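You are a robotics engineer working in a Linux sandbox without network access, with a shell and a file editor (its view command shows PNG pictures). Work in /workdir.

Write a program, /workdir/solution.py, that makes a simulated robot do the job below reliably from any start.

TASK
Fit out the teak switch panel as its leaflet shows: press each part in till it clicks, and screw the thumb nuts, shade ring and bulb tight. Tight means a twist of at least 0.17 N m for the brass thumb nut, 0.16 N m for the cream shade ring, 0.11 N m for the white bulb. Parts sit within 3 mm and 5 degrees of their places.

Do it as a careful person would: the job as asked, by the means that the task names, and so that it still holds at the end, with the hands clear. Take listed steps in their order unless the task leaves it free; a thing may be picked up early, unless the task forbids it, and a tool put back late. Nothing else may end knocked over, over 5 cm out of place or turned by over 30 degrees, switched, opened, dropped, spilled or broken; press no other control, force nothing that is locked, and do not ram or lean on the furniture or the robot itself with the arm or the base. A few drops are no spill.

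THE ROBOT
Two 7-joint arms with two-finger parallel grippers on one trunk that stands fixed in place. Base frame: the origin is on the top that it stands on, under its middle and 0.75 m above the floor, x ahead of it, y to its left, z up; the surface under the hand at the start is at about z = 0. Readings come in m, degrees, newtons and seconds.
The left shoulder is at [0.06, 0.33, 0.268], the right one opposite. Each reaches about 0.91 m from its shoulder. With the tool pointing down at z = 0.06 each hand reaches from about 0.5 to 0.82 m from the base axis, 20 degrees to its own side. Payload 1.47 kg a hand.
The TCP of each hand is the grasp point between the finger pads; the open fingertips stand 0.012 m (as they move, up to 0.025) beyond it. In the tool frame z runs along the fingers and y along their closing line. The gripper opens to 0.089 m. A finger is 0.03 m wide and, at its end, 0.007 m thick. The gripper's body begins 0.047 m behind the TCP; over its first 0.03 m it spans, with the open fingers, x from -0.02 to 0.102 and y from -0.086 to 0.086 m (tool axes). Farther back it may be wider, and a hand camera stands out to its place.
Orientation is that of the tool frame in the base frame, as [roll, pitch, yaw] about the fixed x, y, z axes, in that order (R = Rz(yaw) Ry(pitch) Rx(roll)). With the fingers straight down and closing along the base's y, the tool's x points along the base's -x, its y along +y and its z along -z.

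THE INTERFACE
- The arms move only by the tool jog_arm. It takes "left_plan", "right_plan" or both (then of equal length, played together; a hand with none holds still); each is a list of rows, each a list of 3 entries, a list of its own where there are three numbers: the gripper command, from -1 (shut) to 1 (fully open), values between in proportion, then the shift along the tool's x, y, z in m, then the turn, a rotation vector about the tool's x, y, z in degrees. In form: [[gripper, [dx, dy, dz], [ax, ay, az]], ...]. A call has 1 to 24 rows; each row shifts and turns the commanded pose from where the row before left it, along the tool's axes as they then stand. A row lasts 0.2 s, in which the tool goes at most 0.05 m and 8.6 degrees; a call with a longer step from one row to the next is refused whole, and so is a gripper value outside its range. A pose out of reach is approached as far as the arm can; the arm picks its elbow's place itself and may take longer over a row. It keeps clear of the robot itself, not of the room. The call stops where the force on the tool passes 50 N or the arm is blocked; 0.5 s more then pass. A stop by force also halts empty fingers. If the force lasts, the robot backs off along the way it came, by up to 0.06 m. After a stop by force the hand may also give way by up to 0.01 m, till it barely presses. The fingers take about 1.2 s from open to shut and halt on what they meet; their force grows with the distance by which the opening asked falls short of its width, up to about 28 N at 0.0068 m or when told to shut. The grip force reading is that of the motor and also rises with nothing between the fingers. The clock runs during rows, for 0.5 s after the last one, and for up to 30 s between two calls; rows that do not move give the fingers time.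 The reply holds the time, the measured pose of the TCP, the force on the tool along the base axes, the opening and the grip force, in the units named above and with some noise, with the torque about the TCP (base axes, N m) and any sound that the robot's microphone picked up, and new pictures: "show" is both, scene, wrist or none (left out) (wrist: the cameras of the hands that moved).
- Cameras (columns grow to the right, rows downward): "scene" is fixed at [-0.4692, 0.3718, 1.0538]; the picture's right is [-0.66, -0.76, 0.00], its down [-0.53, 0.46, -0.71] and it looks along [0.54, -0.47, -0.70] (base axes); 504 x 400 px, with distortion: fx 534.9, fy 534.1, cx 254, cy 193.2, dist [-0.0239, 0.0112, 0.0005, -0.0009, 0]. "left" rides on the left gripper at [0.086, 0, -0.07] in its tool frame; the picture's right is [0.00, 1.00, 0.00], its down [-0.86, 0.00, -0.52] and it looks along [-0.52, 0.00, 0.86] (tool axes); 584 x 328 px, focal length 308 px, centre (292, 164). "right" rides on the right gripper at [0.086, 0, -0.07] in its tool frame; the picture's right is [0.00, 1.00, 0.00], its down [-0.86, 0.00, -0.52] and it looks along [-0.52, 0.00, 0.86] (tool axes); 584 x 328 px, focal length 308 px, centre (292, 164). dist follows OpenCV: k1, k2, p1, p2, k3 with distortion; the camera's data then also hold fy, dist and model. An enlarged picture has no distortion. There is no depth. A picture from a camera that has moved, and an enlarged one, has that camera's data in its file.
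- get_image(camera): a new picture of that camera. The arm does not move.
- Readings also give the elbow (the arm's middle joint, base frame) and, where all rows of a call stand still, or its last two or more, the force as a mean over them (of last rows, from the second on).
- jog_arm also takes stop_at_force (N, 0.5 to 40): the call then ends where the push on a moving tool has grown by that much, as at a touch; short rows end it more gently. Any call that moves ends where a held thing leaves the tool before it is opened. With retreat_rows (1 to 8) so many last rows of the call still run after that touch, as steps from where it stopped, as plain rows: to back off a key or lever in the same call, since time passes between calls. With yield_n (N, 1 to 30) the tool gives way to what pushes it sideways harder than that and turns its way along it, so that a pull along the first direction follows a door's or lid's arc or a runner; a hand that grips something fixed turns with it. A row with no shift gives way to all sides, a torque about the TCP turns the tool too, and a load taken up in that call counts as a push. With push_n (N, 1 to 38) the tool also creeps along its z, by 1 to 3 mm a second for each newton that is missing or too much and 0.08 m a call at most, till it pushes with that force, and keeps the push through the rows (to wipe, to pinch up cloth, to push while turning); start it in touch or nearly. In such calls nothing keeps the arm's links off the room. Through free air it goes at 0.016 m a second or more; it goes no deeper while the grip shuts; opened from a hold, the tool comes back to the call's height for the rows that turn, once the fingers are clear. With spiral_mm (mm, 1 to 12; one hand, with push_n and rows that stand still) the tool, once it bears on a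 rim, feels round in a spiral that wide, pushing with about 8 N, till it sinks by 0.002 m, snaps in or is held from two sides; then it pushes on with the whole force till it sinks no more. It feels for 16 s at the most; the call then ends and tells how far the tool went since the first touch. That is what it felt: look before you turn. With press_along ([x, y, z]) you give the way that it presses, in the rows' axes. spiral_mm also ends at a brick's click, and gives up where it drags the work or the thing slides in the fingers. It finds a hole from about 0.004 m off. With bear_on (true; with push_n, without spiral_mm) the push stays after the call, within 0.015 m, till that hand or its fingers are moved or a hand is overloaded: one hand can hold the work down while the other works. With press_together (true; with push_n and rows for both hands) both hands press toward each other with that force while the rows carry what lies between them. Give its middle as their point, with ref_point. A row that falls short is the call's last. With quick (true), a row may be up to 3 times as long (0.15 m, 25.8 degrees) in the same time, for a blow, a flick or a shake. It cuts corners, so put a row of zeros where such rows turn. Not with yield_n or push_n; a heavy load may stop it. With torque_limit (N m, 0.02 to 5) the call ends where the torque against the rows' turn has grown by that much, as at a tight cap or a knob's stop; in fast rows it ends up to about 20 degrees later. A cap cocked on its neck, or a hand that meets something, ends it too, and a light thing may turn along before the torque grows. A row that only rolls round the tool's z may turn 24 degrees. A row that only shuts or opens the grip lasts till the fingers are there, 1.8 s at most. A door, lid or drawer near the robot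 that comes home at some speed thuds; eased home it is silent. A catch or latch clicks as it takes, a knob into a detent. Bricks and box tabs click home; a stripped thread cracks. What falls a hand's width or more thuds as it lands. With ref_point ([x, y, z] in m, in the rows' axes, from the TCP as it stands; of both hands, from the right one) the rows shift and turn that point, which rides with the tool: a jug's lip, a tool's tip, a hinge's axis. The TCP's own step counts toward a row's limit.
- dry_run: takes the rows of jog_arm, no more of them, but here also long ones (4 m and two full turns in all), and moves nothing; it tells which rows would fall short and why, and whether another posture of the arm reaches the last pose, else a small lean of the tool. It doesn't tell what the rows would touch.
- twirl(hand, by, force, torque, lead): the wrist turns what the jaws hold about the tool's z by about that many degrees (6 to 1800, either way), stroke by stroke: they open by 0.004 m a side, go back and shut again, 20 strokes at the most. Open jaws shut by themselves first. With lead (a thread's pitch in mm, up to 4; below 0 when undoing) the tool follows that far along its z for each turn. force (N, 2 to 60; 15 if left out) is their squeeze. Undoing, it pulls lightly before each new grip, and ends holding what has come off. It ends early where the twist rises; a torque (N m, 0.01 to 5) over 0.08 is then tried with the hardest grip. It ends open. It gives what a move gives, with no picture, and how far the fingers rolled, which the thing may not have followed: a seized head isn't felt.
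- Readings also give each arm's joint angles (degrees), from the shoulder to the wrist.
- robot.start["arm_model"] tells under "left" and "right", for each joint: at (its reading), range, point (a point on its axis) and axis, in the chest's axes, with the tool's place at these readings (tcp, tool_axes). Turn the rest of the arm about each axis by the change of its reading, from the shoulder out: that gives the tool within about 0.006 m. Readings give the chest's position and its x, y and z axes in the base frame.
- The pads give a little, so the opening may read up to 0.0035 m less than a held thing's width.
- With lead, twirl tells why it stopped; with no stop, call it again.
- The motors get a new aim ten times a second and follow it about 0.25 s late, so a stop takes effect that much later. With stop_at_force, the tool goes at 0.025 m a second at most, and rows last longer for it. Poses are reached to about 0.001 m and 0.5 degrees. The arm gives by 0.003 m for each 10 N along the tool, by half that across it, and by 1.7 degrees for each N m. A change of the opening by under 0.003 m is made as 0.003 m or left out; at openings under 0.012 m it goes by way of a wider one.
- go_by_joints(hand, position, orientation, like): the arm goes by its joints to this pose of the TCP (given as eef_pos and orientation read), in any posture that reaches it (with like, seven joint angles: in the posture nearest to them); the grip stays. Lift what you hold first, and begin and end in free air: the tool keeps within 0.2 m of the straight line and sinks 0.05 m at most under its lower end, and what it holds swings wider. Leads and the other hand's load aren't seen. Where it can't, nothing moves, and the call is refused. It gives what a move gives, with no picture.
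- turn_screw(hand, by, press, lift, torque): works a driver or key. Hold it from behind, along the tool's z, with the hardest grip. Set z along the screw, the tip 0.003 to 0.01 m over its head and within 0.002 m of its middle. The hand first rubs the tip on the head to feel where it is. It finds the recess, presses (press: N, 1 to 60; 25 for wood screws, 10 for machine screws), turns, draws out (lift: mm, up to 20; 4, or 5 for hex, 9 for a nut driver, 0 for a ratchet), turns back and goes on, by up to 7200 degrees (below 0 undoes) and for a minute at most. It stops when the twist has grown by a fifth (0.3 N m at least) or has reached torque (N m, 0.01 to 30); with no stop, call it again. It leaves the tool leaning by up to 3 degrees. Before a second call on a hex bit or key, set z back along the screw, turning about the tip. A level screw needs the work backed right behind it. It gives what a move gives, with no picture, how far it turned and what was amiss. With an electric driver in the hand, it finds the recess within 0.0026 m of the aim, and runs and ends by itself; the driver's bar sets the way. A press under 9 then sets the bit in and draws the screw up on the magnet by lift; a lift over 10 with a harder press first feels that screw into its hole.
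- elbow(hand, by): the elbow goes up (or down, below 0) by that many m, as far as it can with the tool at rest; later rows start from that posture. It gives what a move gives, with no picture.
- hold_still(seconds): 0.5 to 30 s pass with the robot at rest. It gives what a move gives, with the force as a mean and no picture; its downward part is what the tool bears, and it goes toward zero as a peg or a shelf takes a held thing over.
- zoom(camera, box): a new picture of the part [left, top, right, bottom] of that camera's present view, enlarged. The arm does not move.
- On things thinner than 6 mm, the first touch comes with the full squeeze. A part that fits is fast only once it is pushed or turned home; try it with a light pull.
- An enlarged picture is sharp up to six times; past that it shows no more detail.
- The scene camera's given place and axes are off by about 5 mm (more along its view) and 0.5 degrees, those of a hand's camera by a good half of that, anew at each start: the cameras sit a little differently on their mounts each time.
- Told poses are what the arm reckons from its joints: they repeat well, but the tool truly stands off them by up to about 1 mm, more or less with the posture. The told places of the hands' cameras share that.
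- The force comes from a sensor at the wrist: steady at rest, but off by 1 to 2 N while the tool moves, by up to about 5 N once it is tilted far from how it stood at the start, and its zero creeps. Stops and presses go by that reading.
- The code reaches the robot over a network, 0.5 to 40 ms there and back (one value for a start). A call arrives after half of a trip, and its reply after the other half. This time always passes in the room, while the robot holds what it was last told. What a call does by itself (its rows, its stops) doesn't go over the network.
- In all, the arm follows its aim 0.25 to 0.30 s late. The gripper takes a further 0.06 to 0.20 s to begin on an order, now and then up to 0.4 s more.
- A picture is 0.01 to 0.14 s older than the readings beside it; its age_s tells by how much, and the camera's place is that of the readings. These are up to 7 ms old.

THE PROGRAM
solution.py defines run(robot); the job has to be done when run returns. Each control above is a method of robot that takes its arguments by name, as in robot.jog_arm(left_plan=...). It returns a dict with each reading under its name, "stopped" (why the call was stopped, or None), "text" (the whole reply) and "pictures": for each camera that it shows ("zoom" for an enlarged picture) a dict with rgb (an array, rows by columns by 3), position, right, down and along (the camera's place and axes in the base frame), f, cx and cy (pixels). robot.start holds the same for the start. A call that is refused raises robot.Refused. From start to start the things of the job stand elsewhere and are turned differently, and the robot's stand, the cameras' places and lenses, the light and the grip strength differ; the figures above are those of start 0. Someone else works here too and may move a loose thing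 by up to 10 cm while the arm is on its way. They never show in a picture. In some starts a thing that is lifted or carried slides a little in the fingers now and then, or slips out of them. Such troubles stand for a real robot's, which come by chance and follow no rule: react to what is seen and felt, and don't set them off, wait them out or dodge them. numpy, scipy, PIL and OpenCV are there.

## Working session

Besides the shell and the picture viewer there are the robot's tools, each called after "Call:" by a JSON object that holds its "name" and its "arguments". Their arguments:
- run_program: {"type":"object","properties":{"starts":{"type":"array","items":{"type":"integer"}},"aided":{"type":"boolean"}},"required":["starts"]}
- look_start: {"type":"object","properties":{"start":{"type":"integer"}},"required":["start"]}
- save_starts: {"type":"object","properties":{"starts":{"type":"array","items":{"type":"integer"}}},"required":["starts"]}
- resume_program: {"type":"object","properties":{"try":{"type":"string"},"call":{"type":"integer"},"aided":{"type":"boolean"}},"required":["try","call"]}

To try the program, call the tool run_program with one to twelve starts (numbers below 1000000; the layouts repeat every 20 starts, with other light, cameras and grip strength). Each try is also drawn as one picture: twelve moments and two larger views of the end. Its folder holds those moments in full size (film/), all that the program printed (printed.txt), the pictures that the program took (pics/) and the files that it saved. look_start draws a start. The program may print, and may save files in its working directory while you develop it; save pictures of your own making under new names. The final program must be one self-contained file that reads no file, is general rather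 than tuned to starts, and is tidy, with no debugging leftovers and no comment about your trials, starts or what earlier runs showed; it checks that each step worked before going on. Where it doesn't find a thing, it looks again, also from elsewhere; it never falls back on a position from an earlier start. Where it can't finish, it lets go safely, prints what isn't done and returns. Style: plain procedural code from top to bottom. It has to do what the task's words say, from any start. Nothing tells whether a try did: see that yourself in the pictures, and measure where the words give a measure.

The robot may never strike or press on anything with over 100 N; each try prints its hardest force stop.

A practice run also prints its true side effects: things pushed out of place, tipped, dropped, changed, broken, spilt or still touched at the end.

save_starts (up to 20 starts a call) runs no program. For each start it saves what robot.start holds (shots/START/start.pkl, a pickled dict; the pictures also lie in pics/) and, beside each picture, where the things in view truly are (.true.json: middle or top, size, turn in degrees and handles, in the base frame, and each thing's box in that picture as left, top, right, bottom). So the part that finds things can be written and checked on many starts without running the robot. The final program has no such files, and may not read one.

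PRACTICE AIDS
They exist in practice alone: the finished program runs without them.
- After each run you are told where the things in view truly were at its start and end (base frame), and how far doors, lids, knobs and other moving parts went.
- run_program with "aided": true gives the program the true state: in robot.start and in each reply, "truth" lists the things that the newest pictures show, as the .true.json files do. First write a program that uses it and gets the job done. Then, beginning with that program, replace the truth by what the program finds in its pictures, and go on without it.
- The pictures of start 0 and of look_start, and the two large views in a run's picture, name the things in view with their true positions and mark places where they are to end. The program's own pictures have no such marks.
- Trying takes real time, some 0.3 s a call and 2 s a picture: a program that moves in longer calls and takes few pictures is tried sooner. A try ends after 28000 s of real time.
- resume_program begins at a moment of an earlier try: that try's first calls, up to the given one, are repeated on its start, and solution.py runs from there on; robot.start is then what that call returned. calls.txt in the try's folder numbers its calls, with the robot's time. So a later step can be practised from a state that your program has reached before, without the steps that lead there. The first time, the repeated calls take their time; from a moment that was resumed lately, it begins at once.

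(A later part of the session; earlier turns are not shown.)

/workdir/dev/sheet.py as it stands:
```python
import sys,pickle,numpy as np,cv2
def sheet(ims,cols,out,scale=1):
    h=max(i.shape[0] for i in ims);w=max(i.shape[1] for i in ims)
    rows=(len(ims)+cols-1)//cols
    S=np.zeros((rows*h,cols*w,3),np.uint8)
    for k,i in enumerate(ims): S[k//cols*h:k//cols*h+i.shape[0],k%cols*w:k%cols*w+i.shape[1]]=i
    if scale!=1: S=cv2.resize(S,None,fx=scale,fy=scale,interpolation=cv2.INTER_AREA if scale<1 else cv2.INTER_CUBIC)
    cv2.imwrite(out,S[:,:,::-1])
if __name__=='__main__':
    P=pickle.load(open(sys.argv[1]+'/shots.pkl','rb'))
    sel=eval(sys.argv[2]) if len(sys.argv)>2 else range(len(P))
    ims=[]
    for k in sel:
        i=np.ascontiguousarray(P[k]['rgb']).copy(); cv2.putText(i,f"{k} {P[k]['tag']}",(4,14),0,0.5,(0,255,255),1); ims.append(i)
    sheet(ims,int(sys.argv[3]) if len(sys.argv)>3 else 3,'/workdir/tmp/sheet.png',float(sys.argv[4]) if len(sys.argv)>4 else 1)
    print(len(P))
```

View /workdir/tmp/a.png

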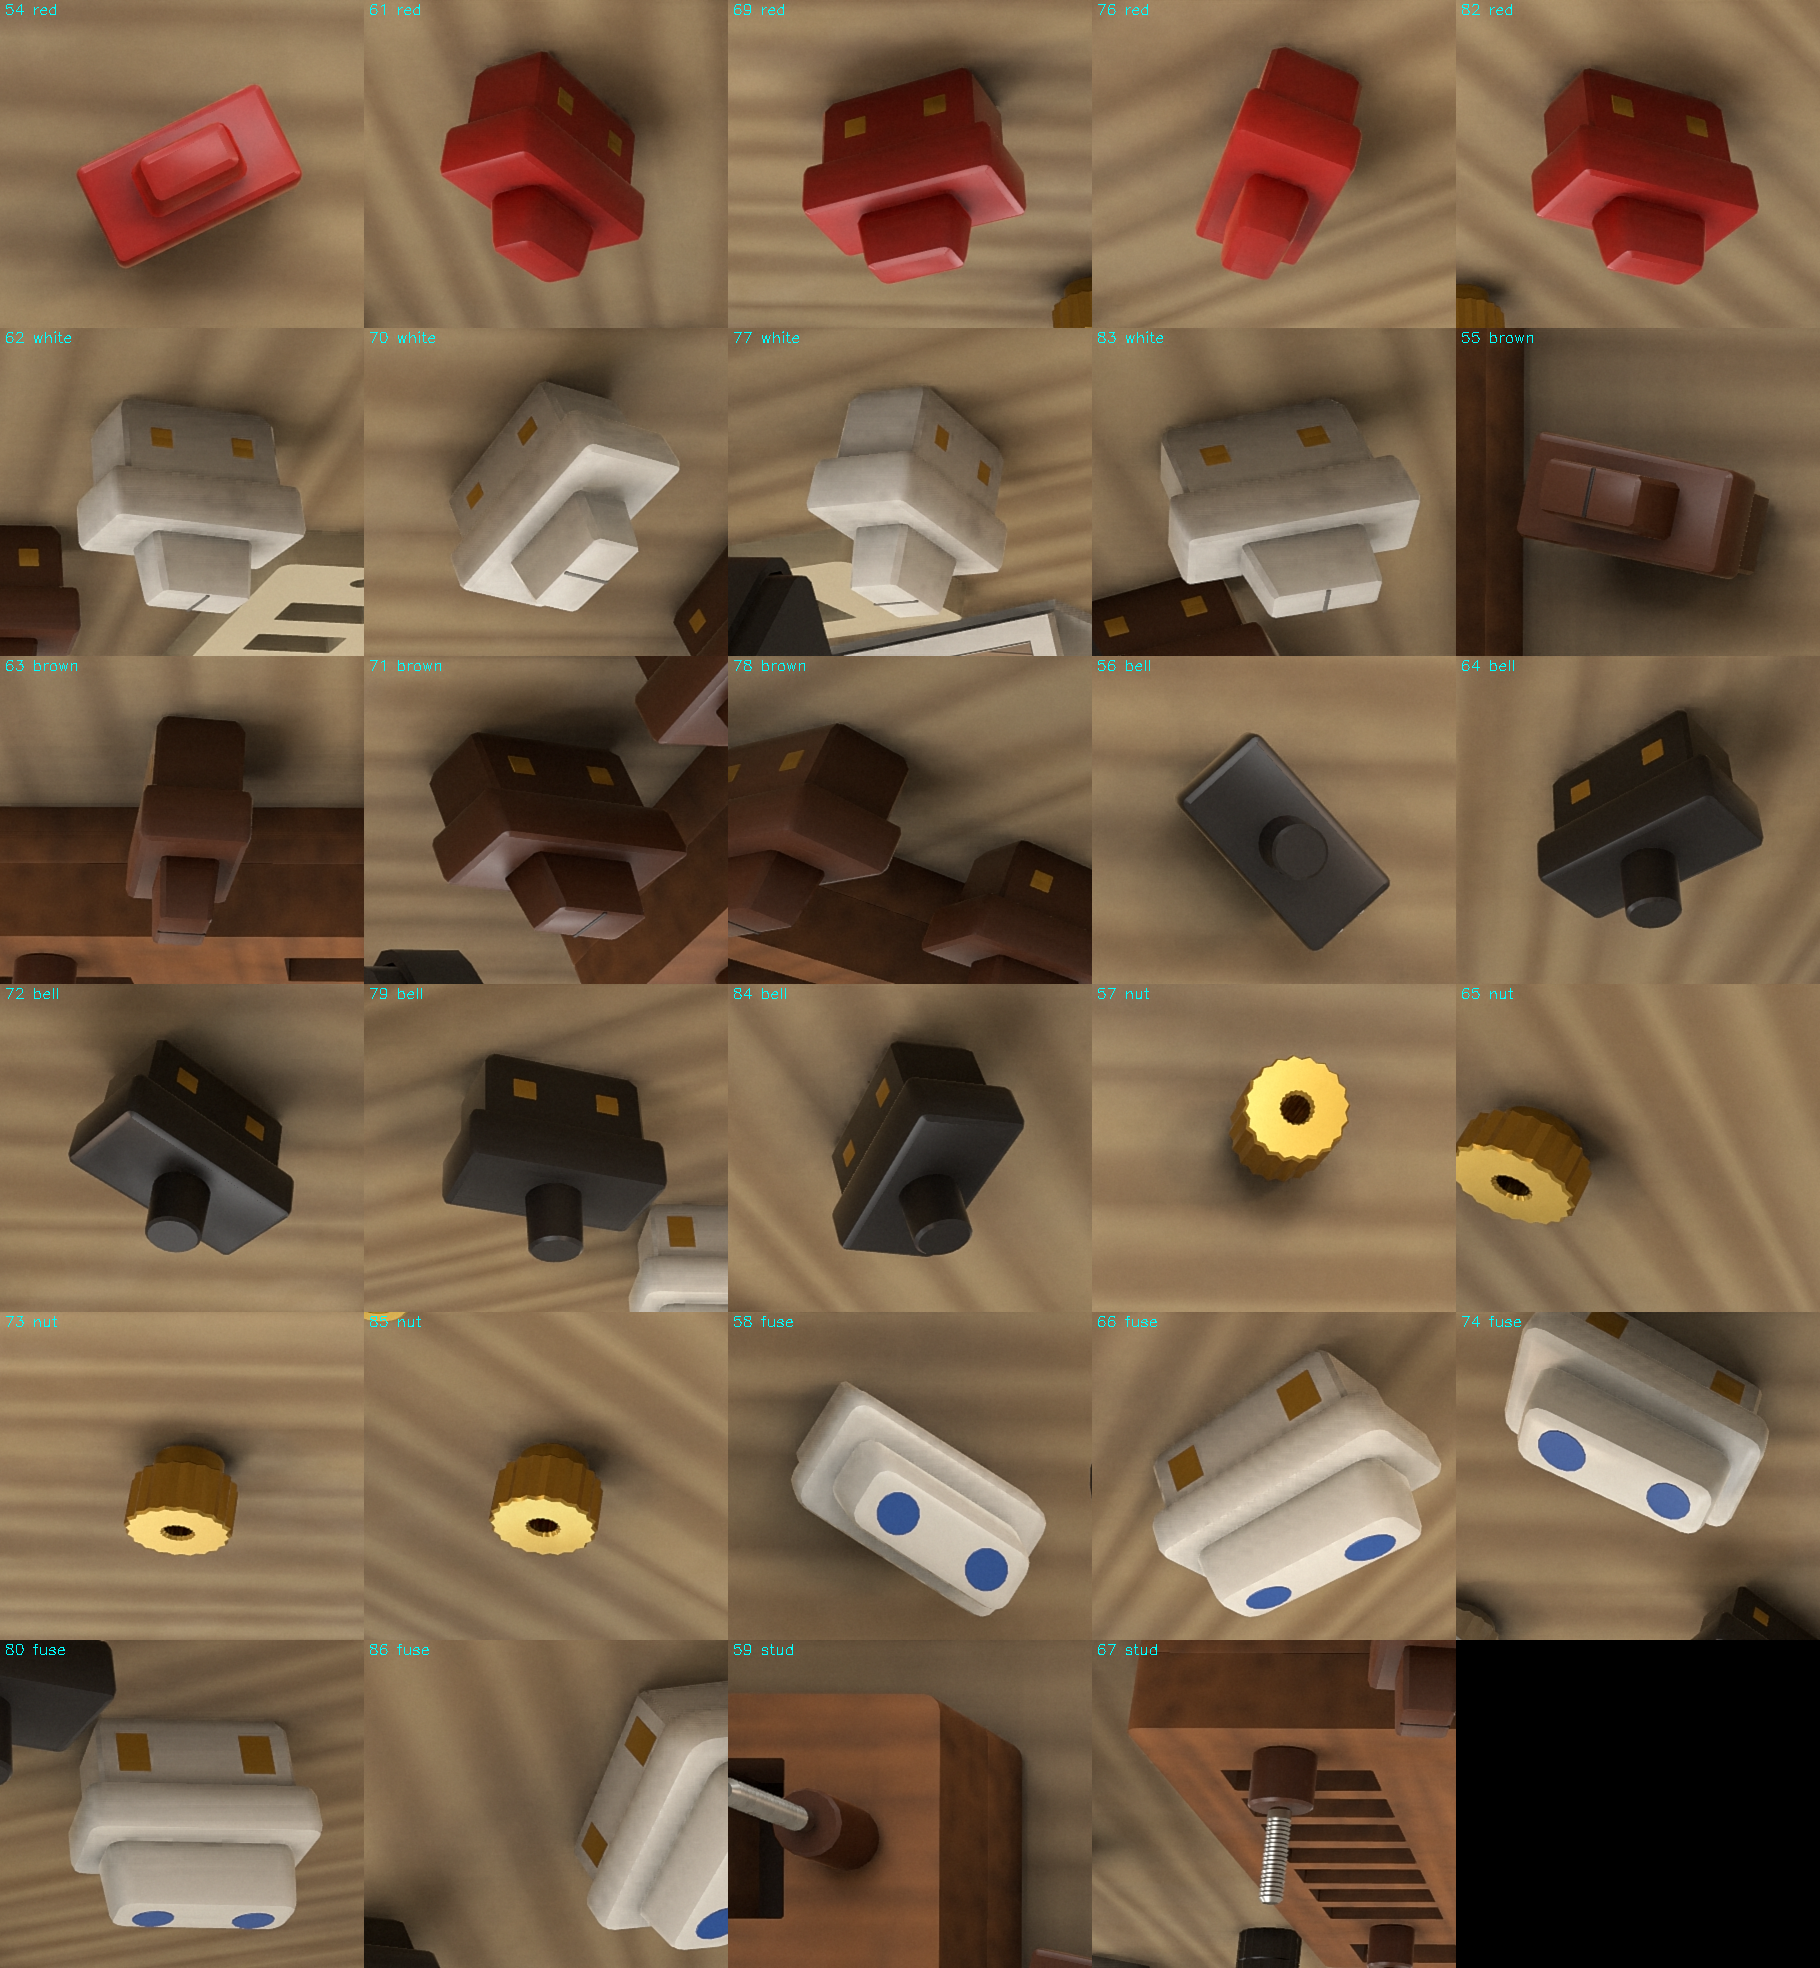

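View /workdir/tmp/b.png

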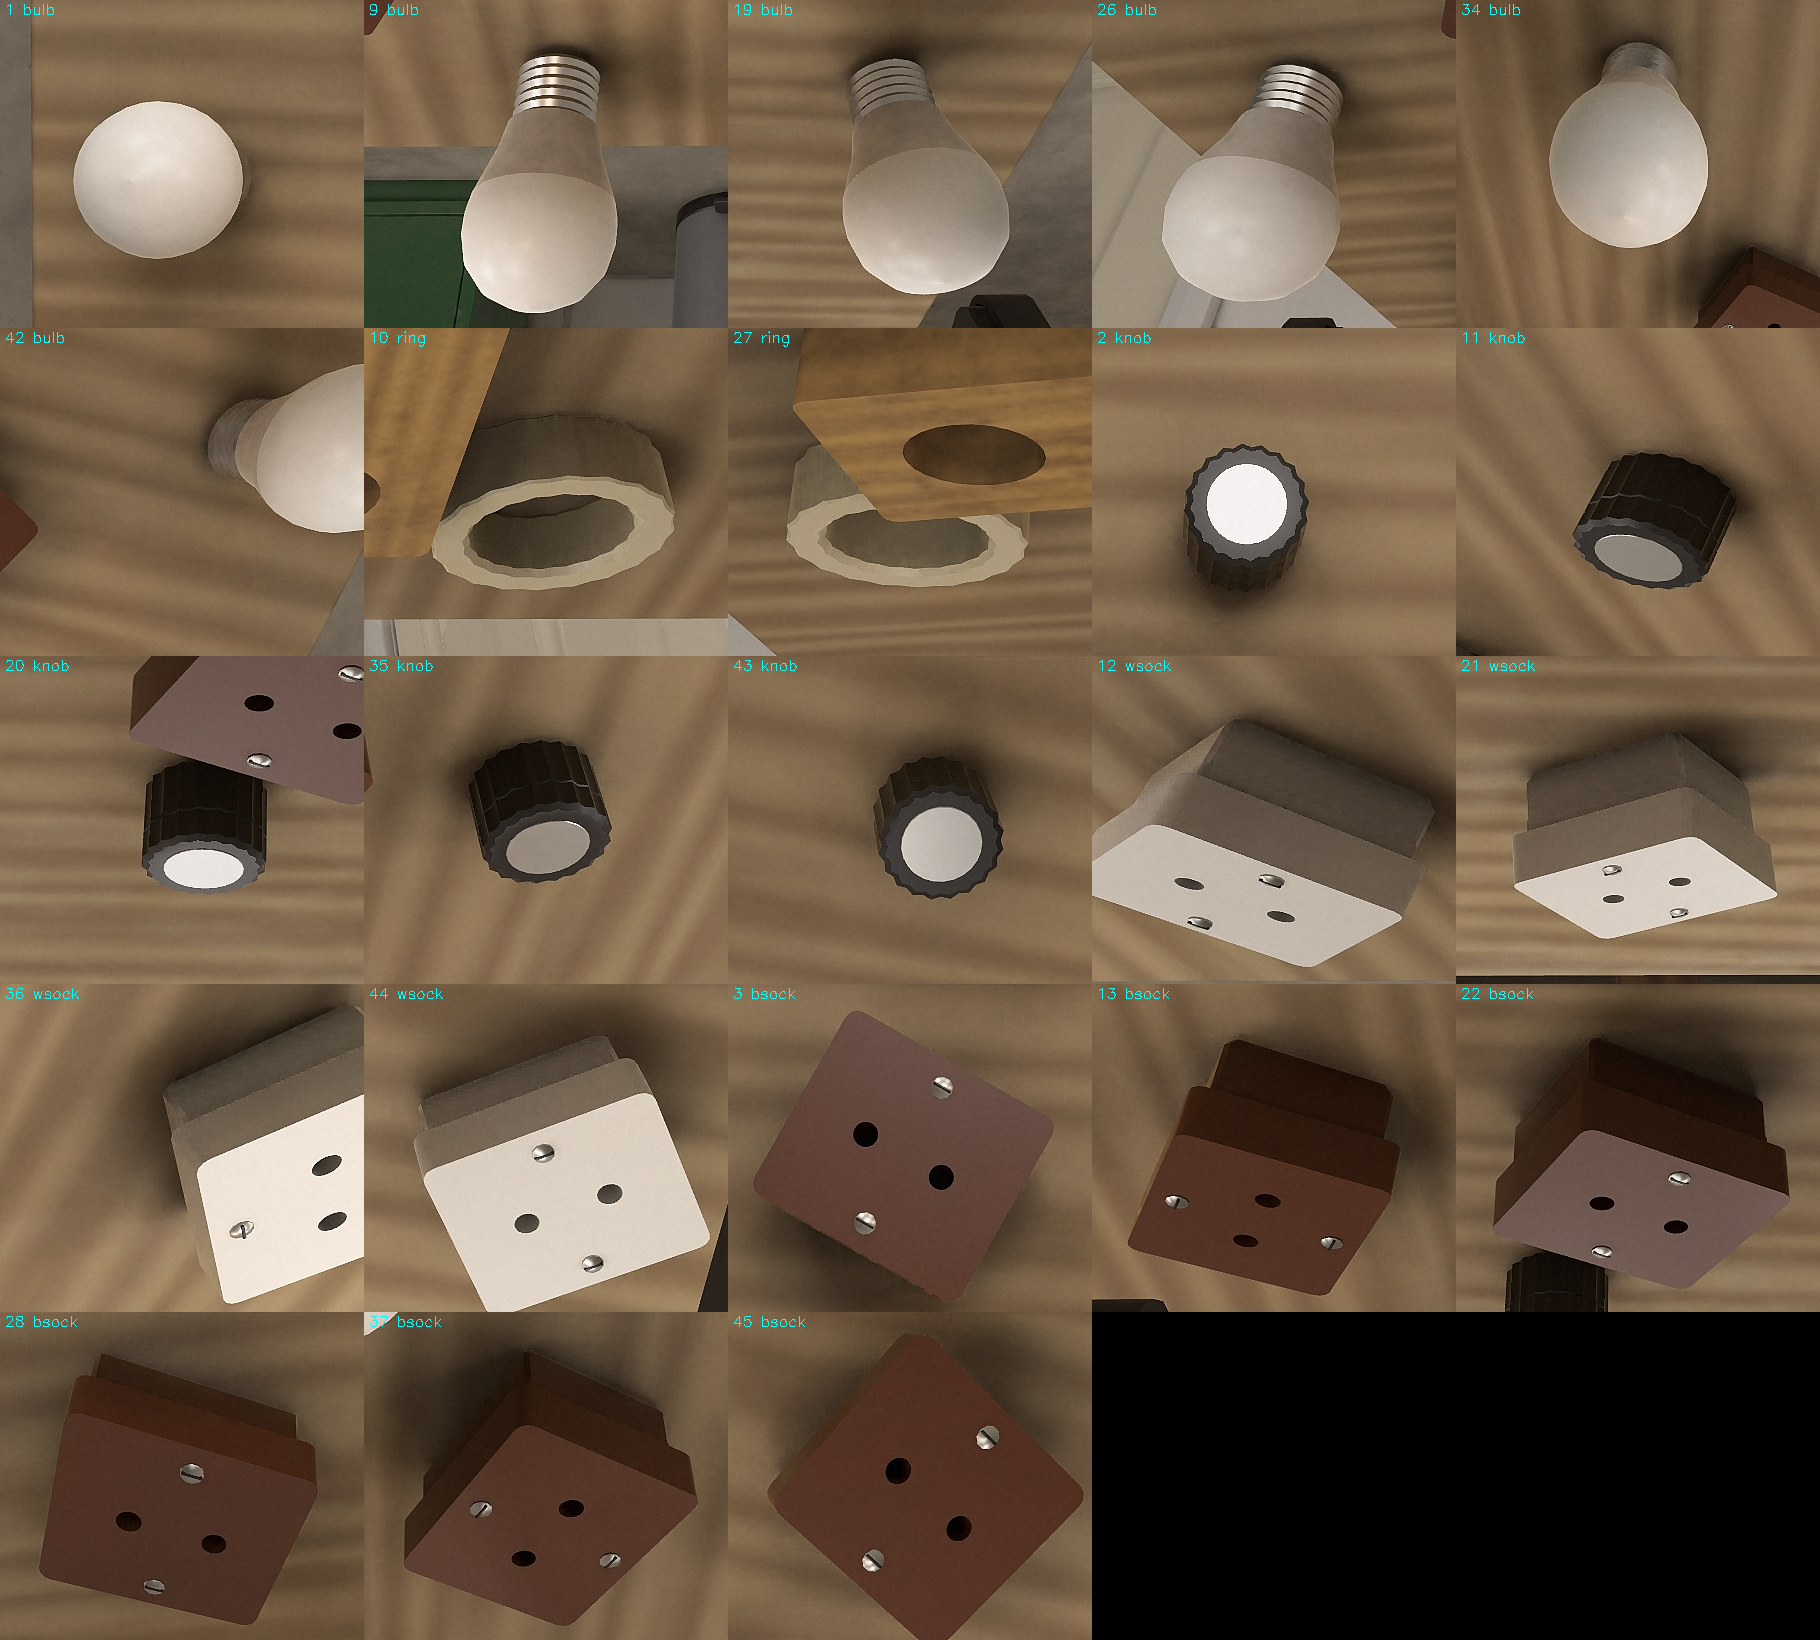

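View /workdir/tmp/c.png

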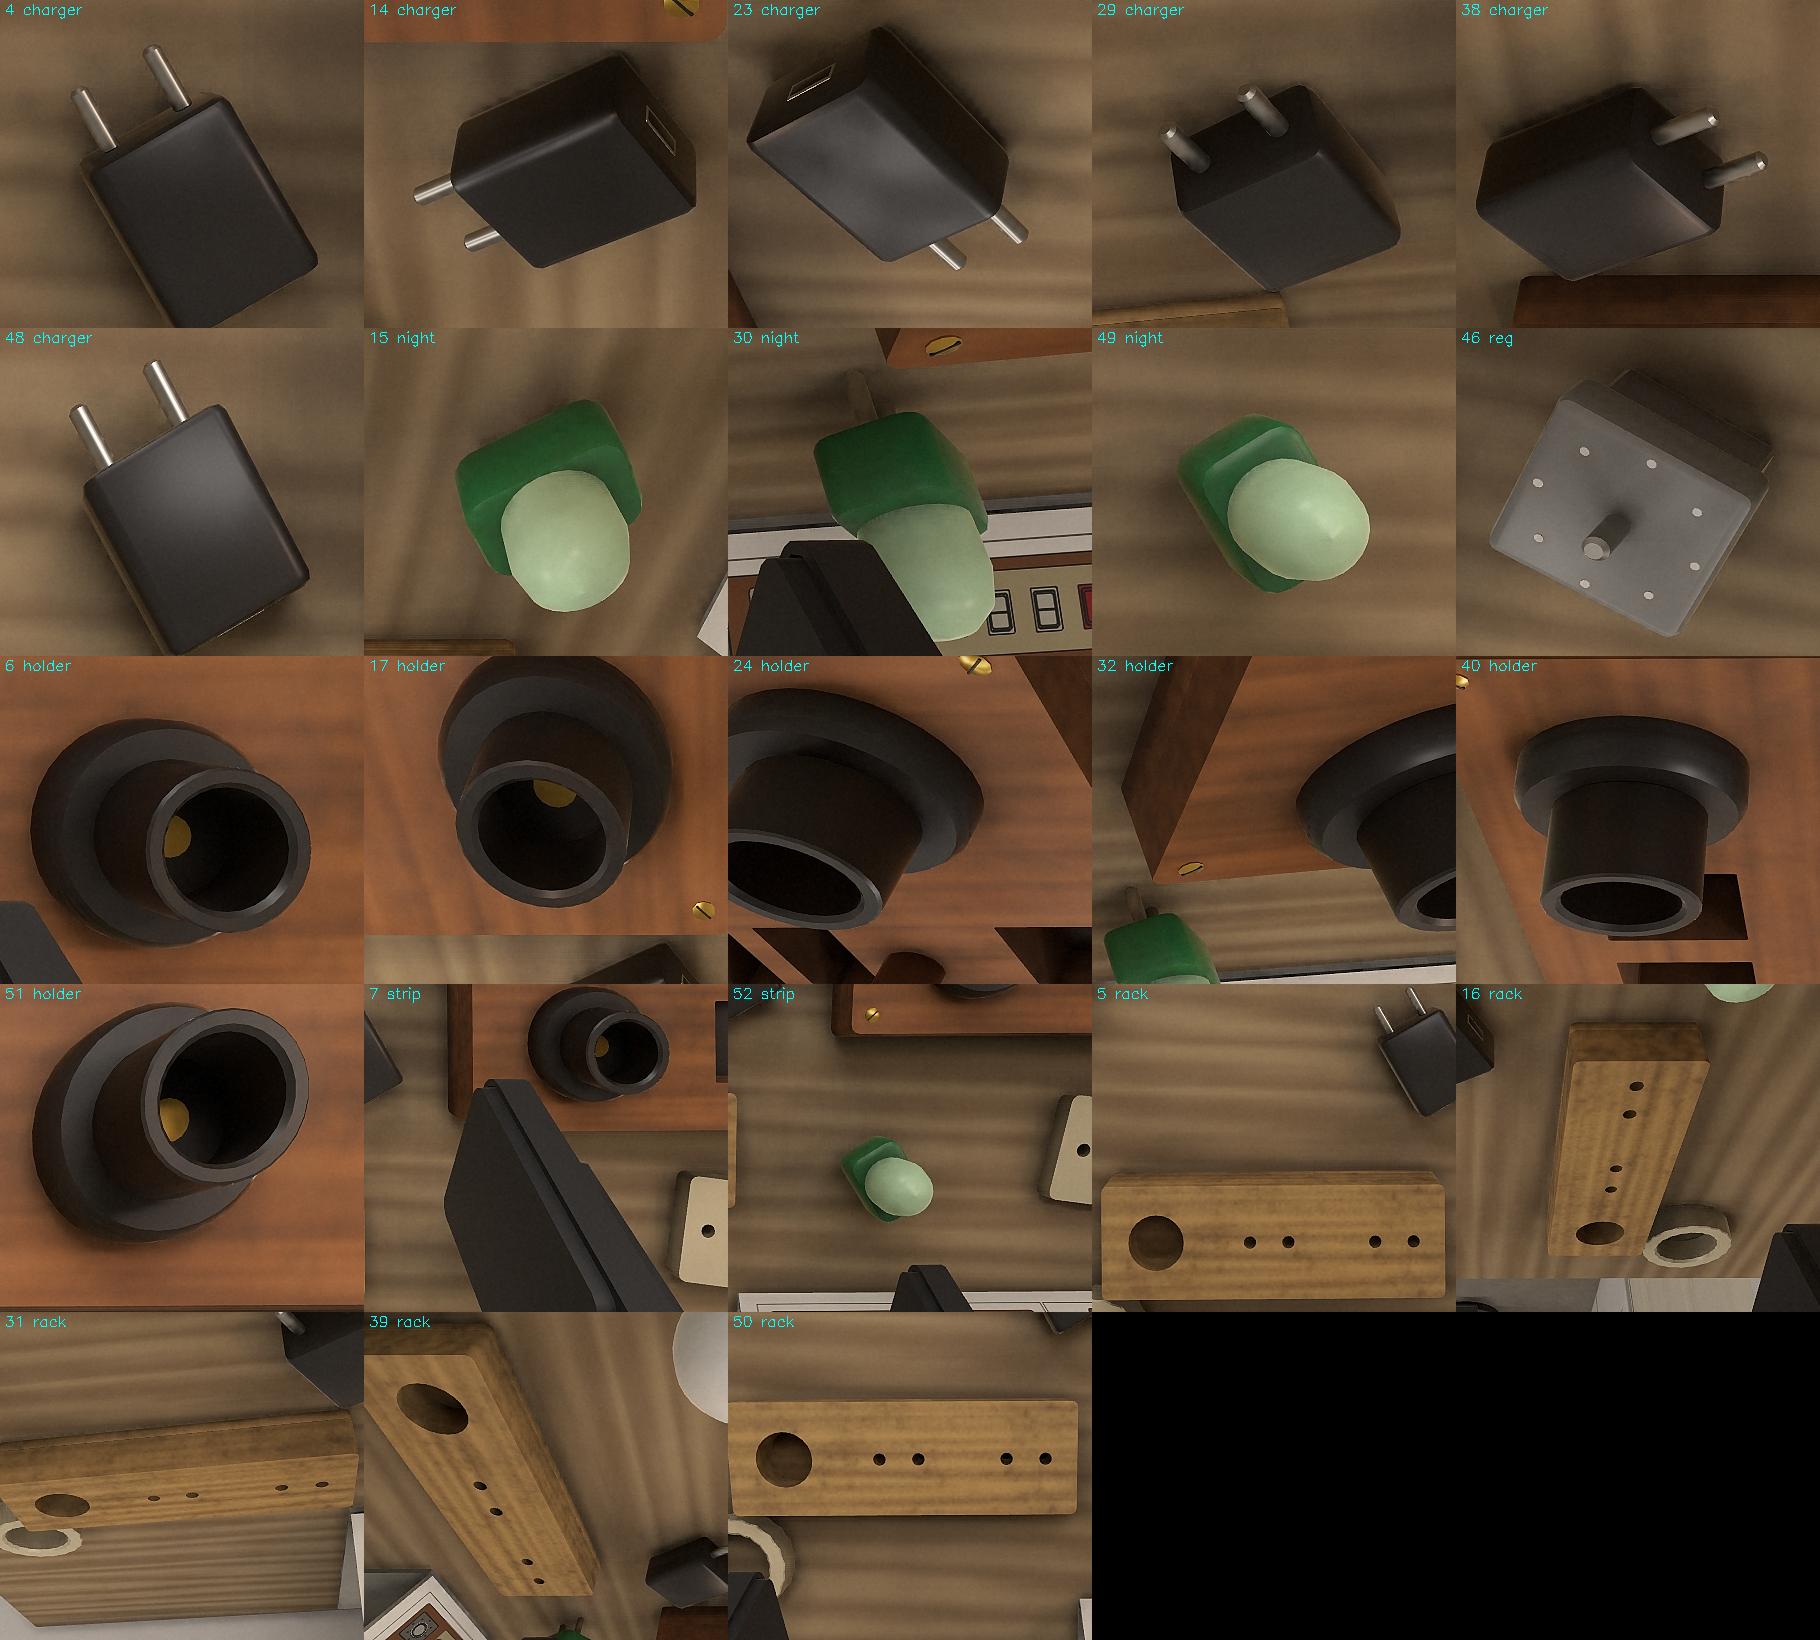

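```bash
cd /workdir; python3 dev/sheet.py runs/006_start0 '[88,89,87,0]' 2 1.5
```

```text
90
```

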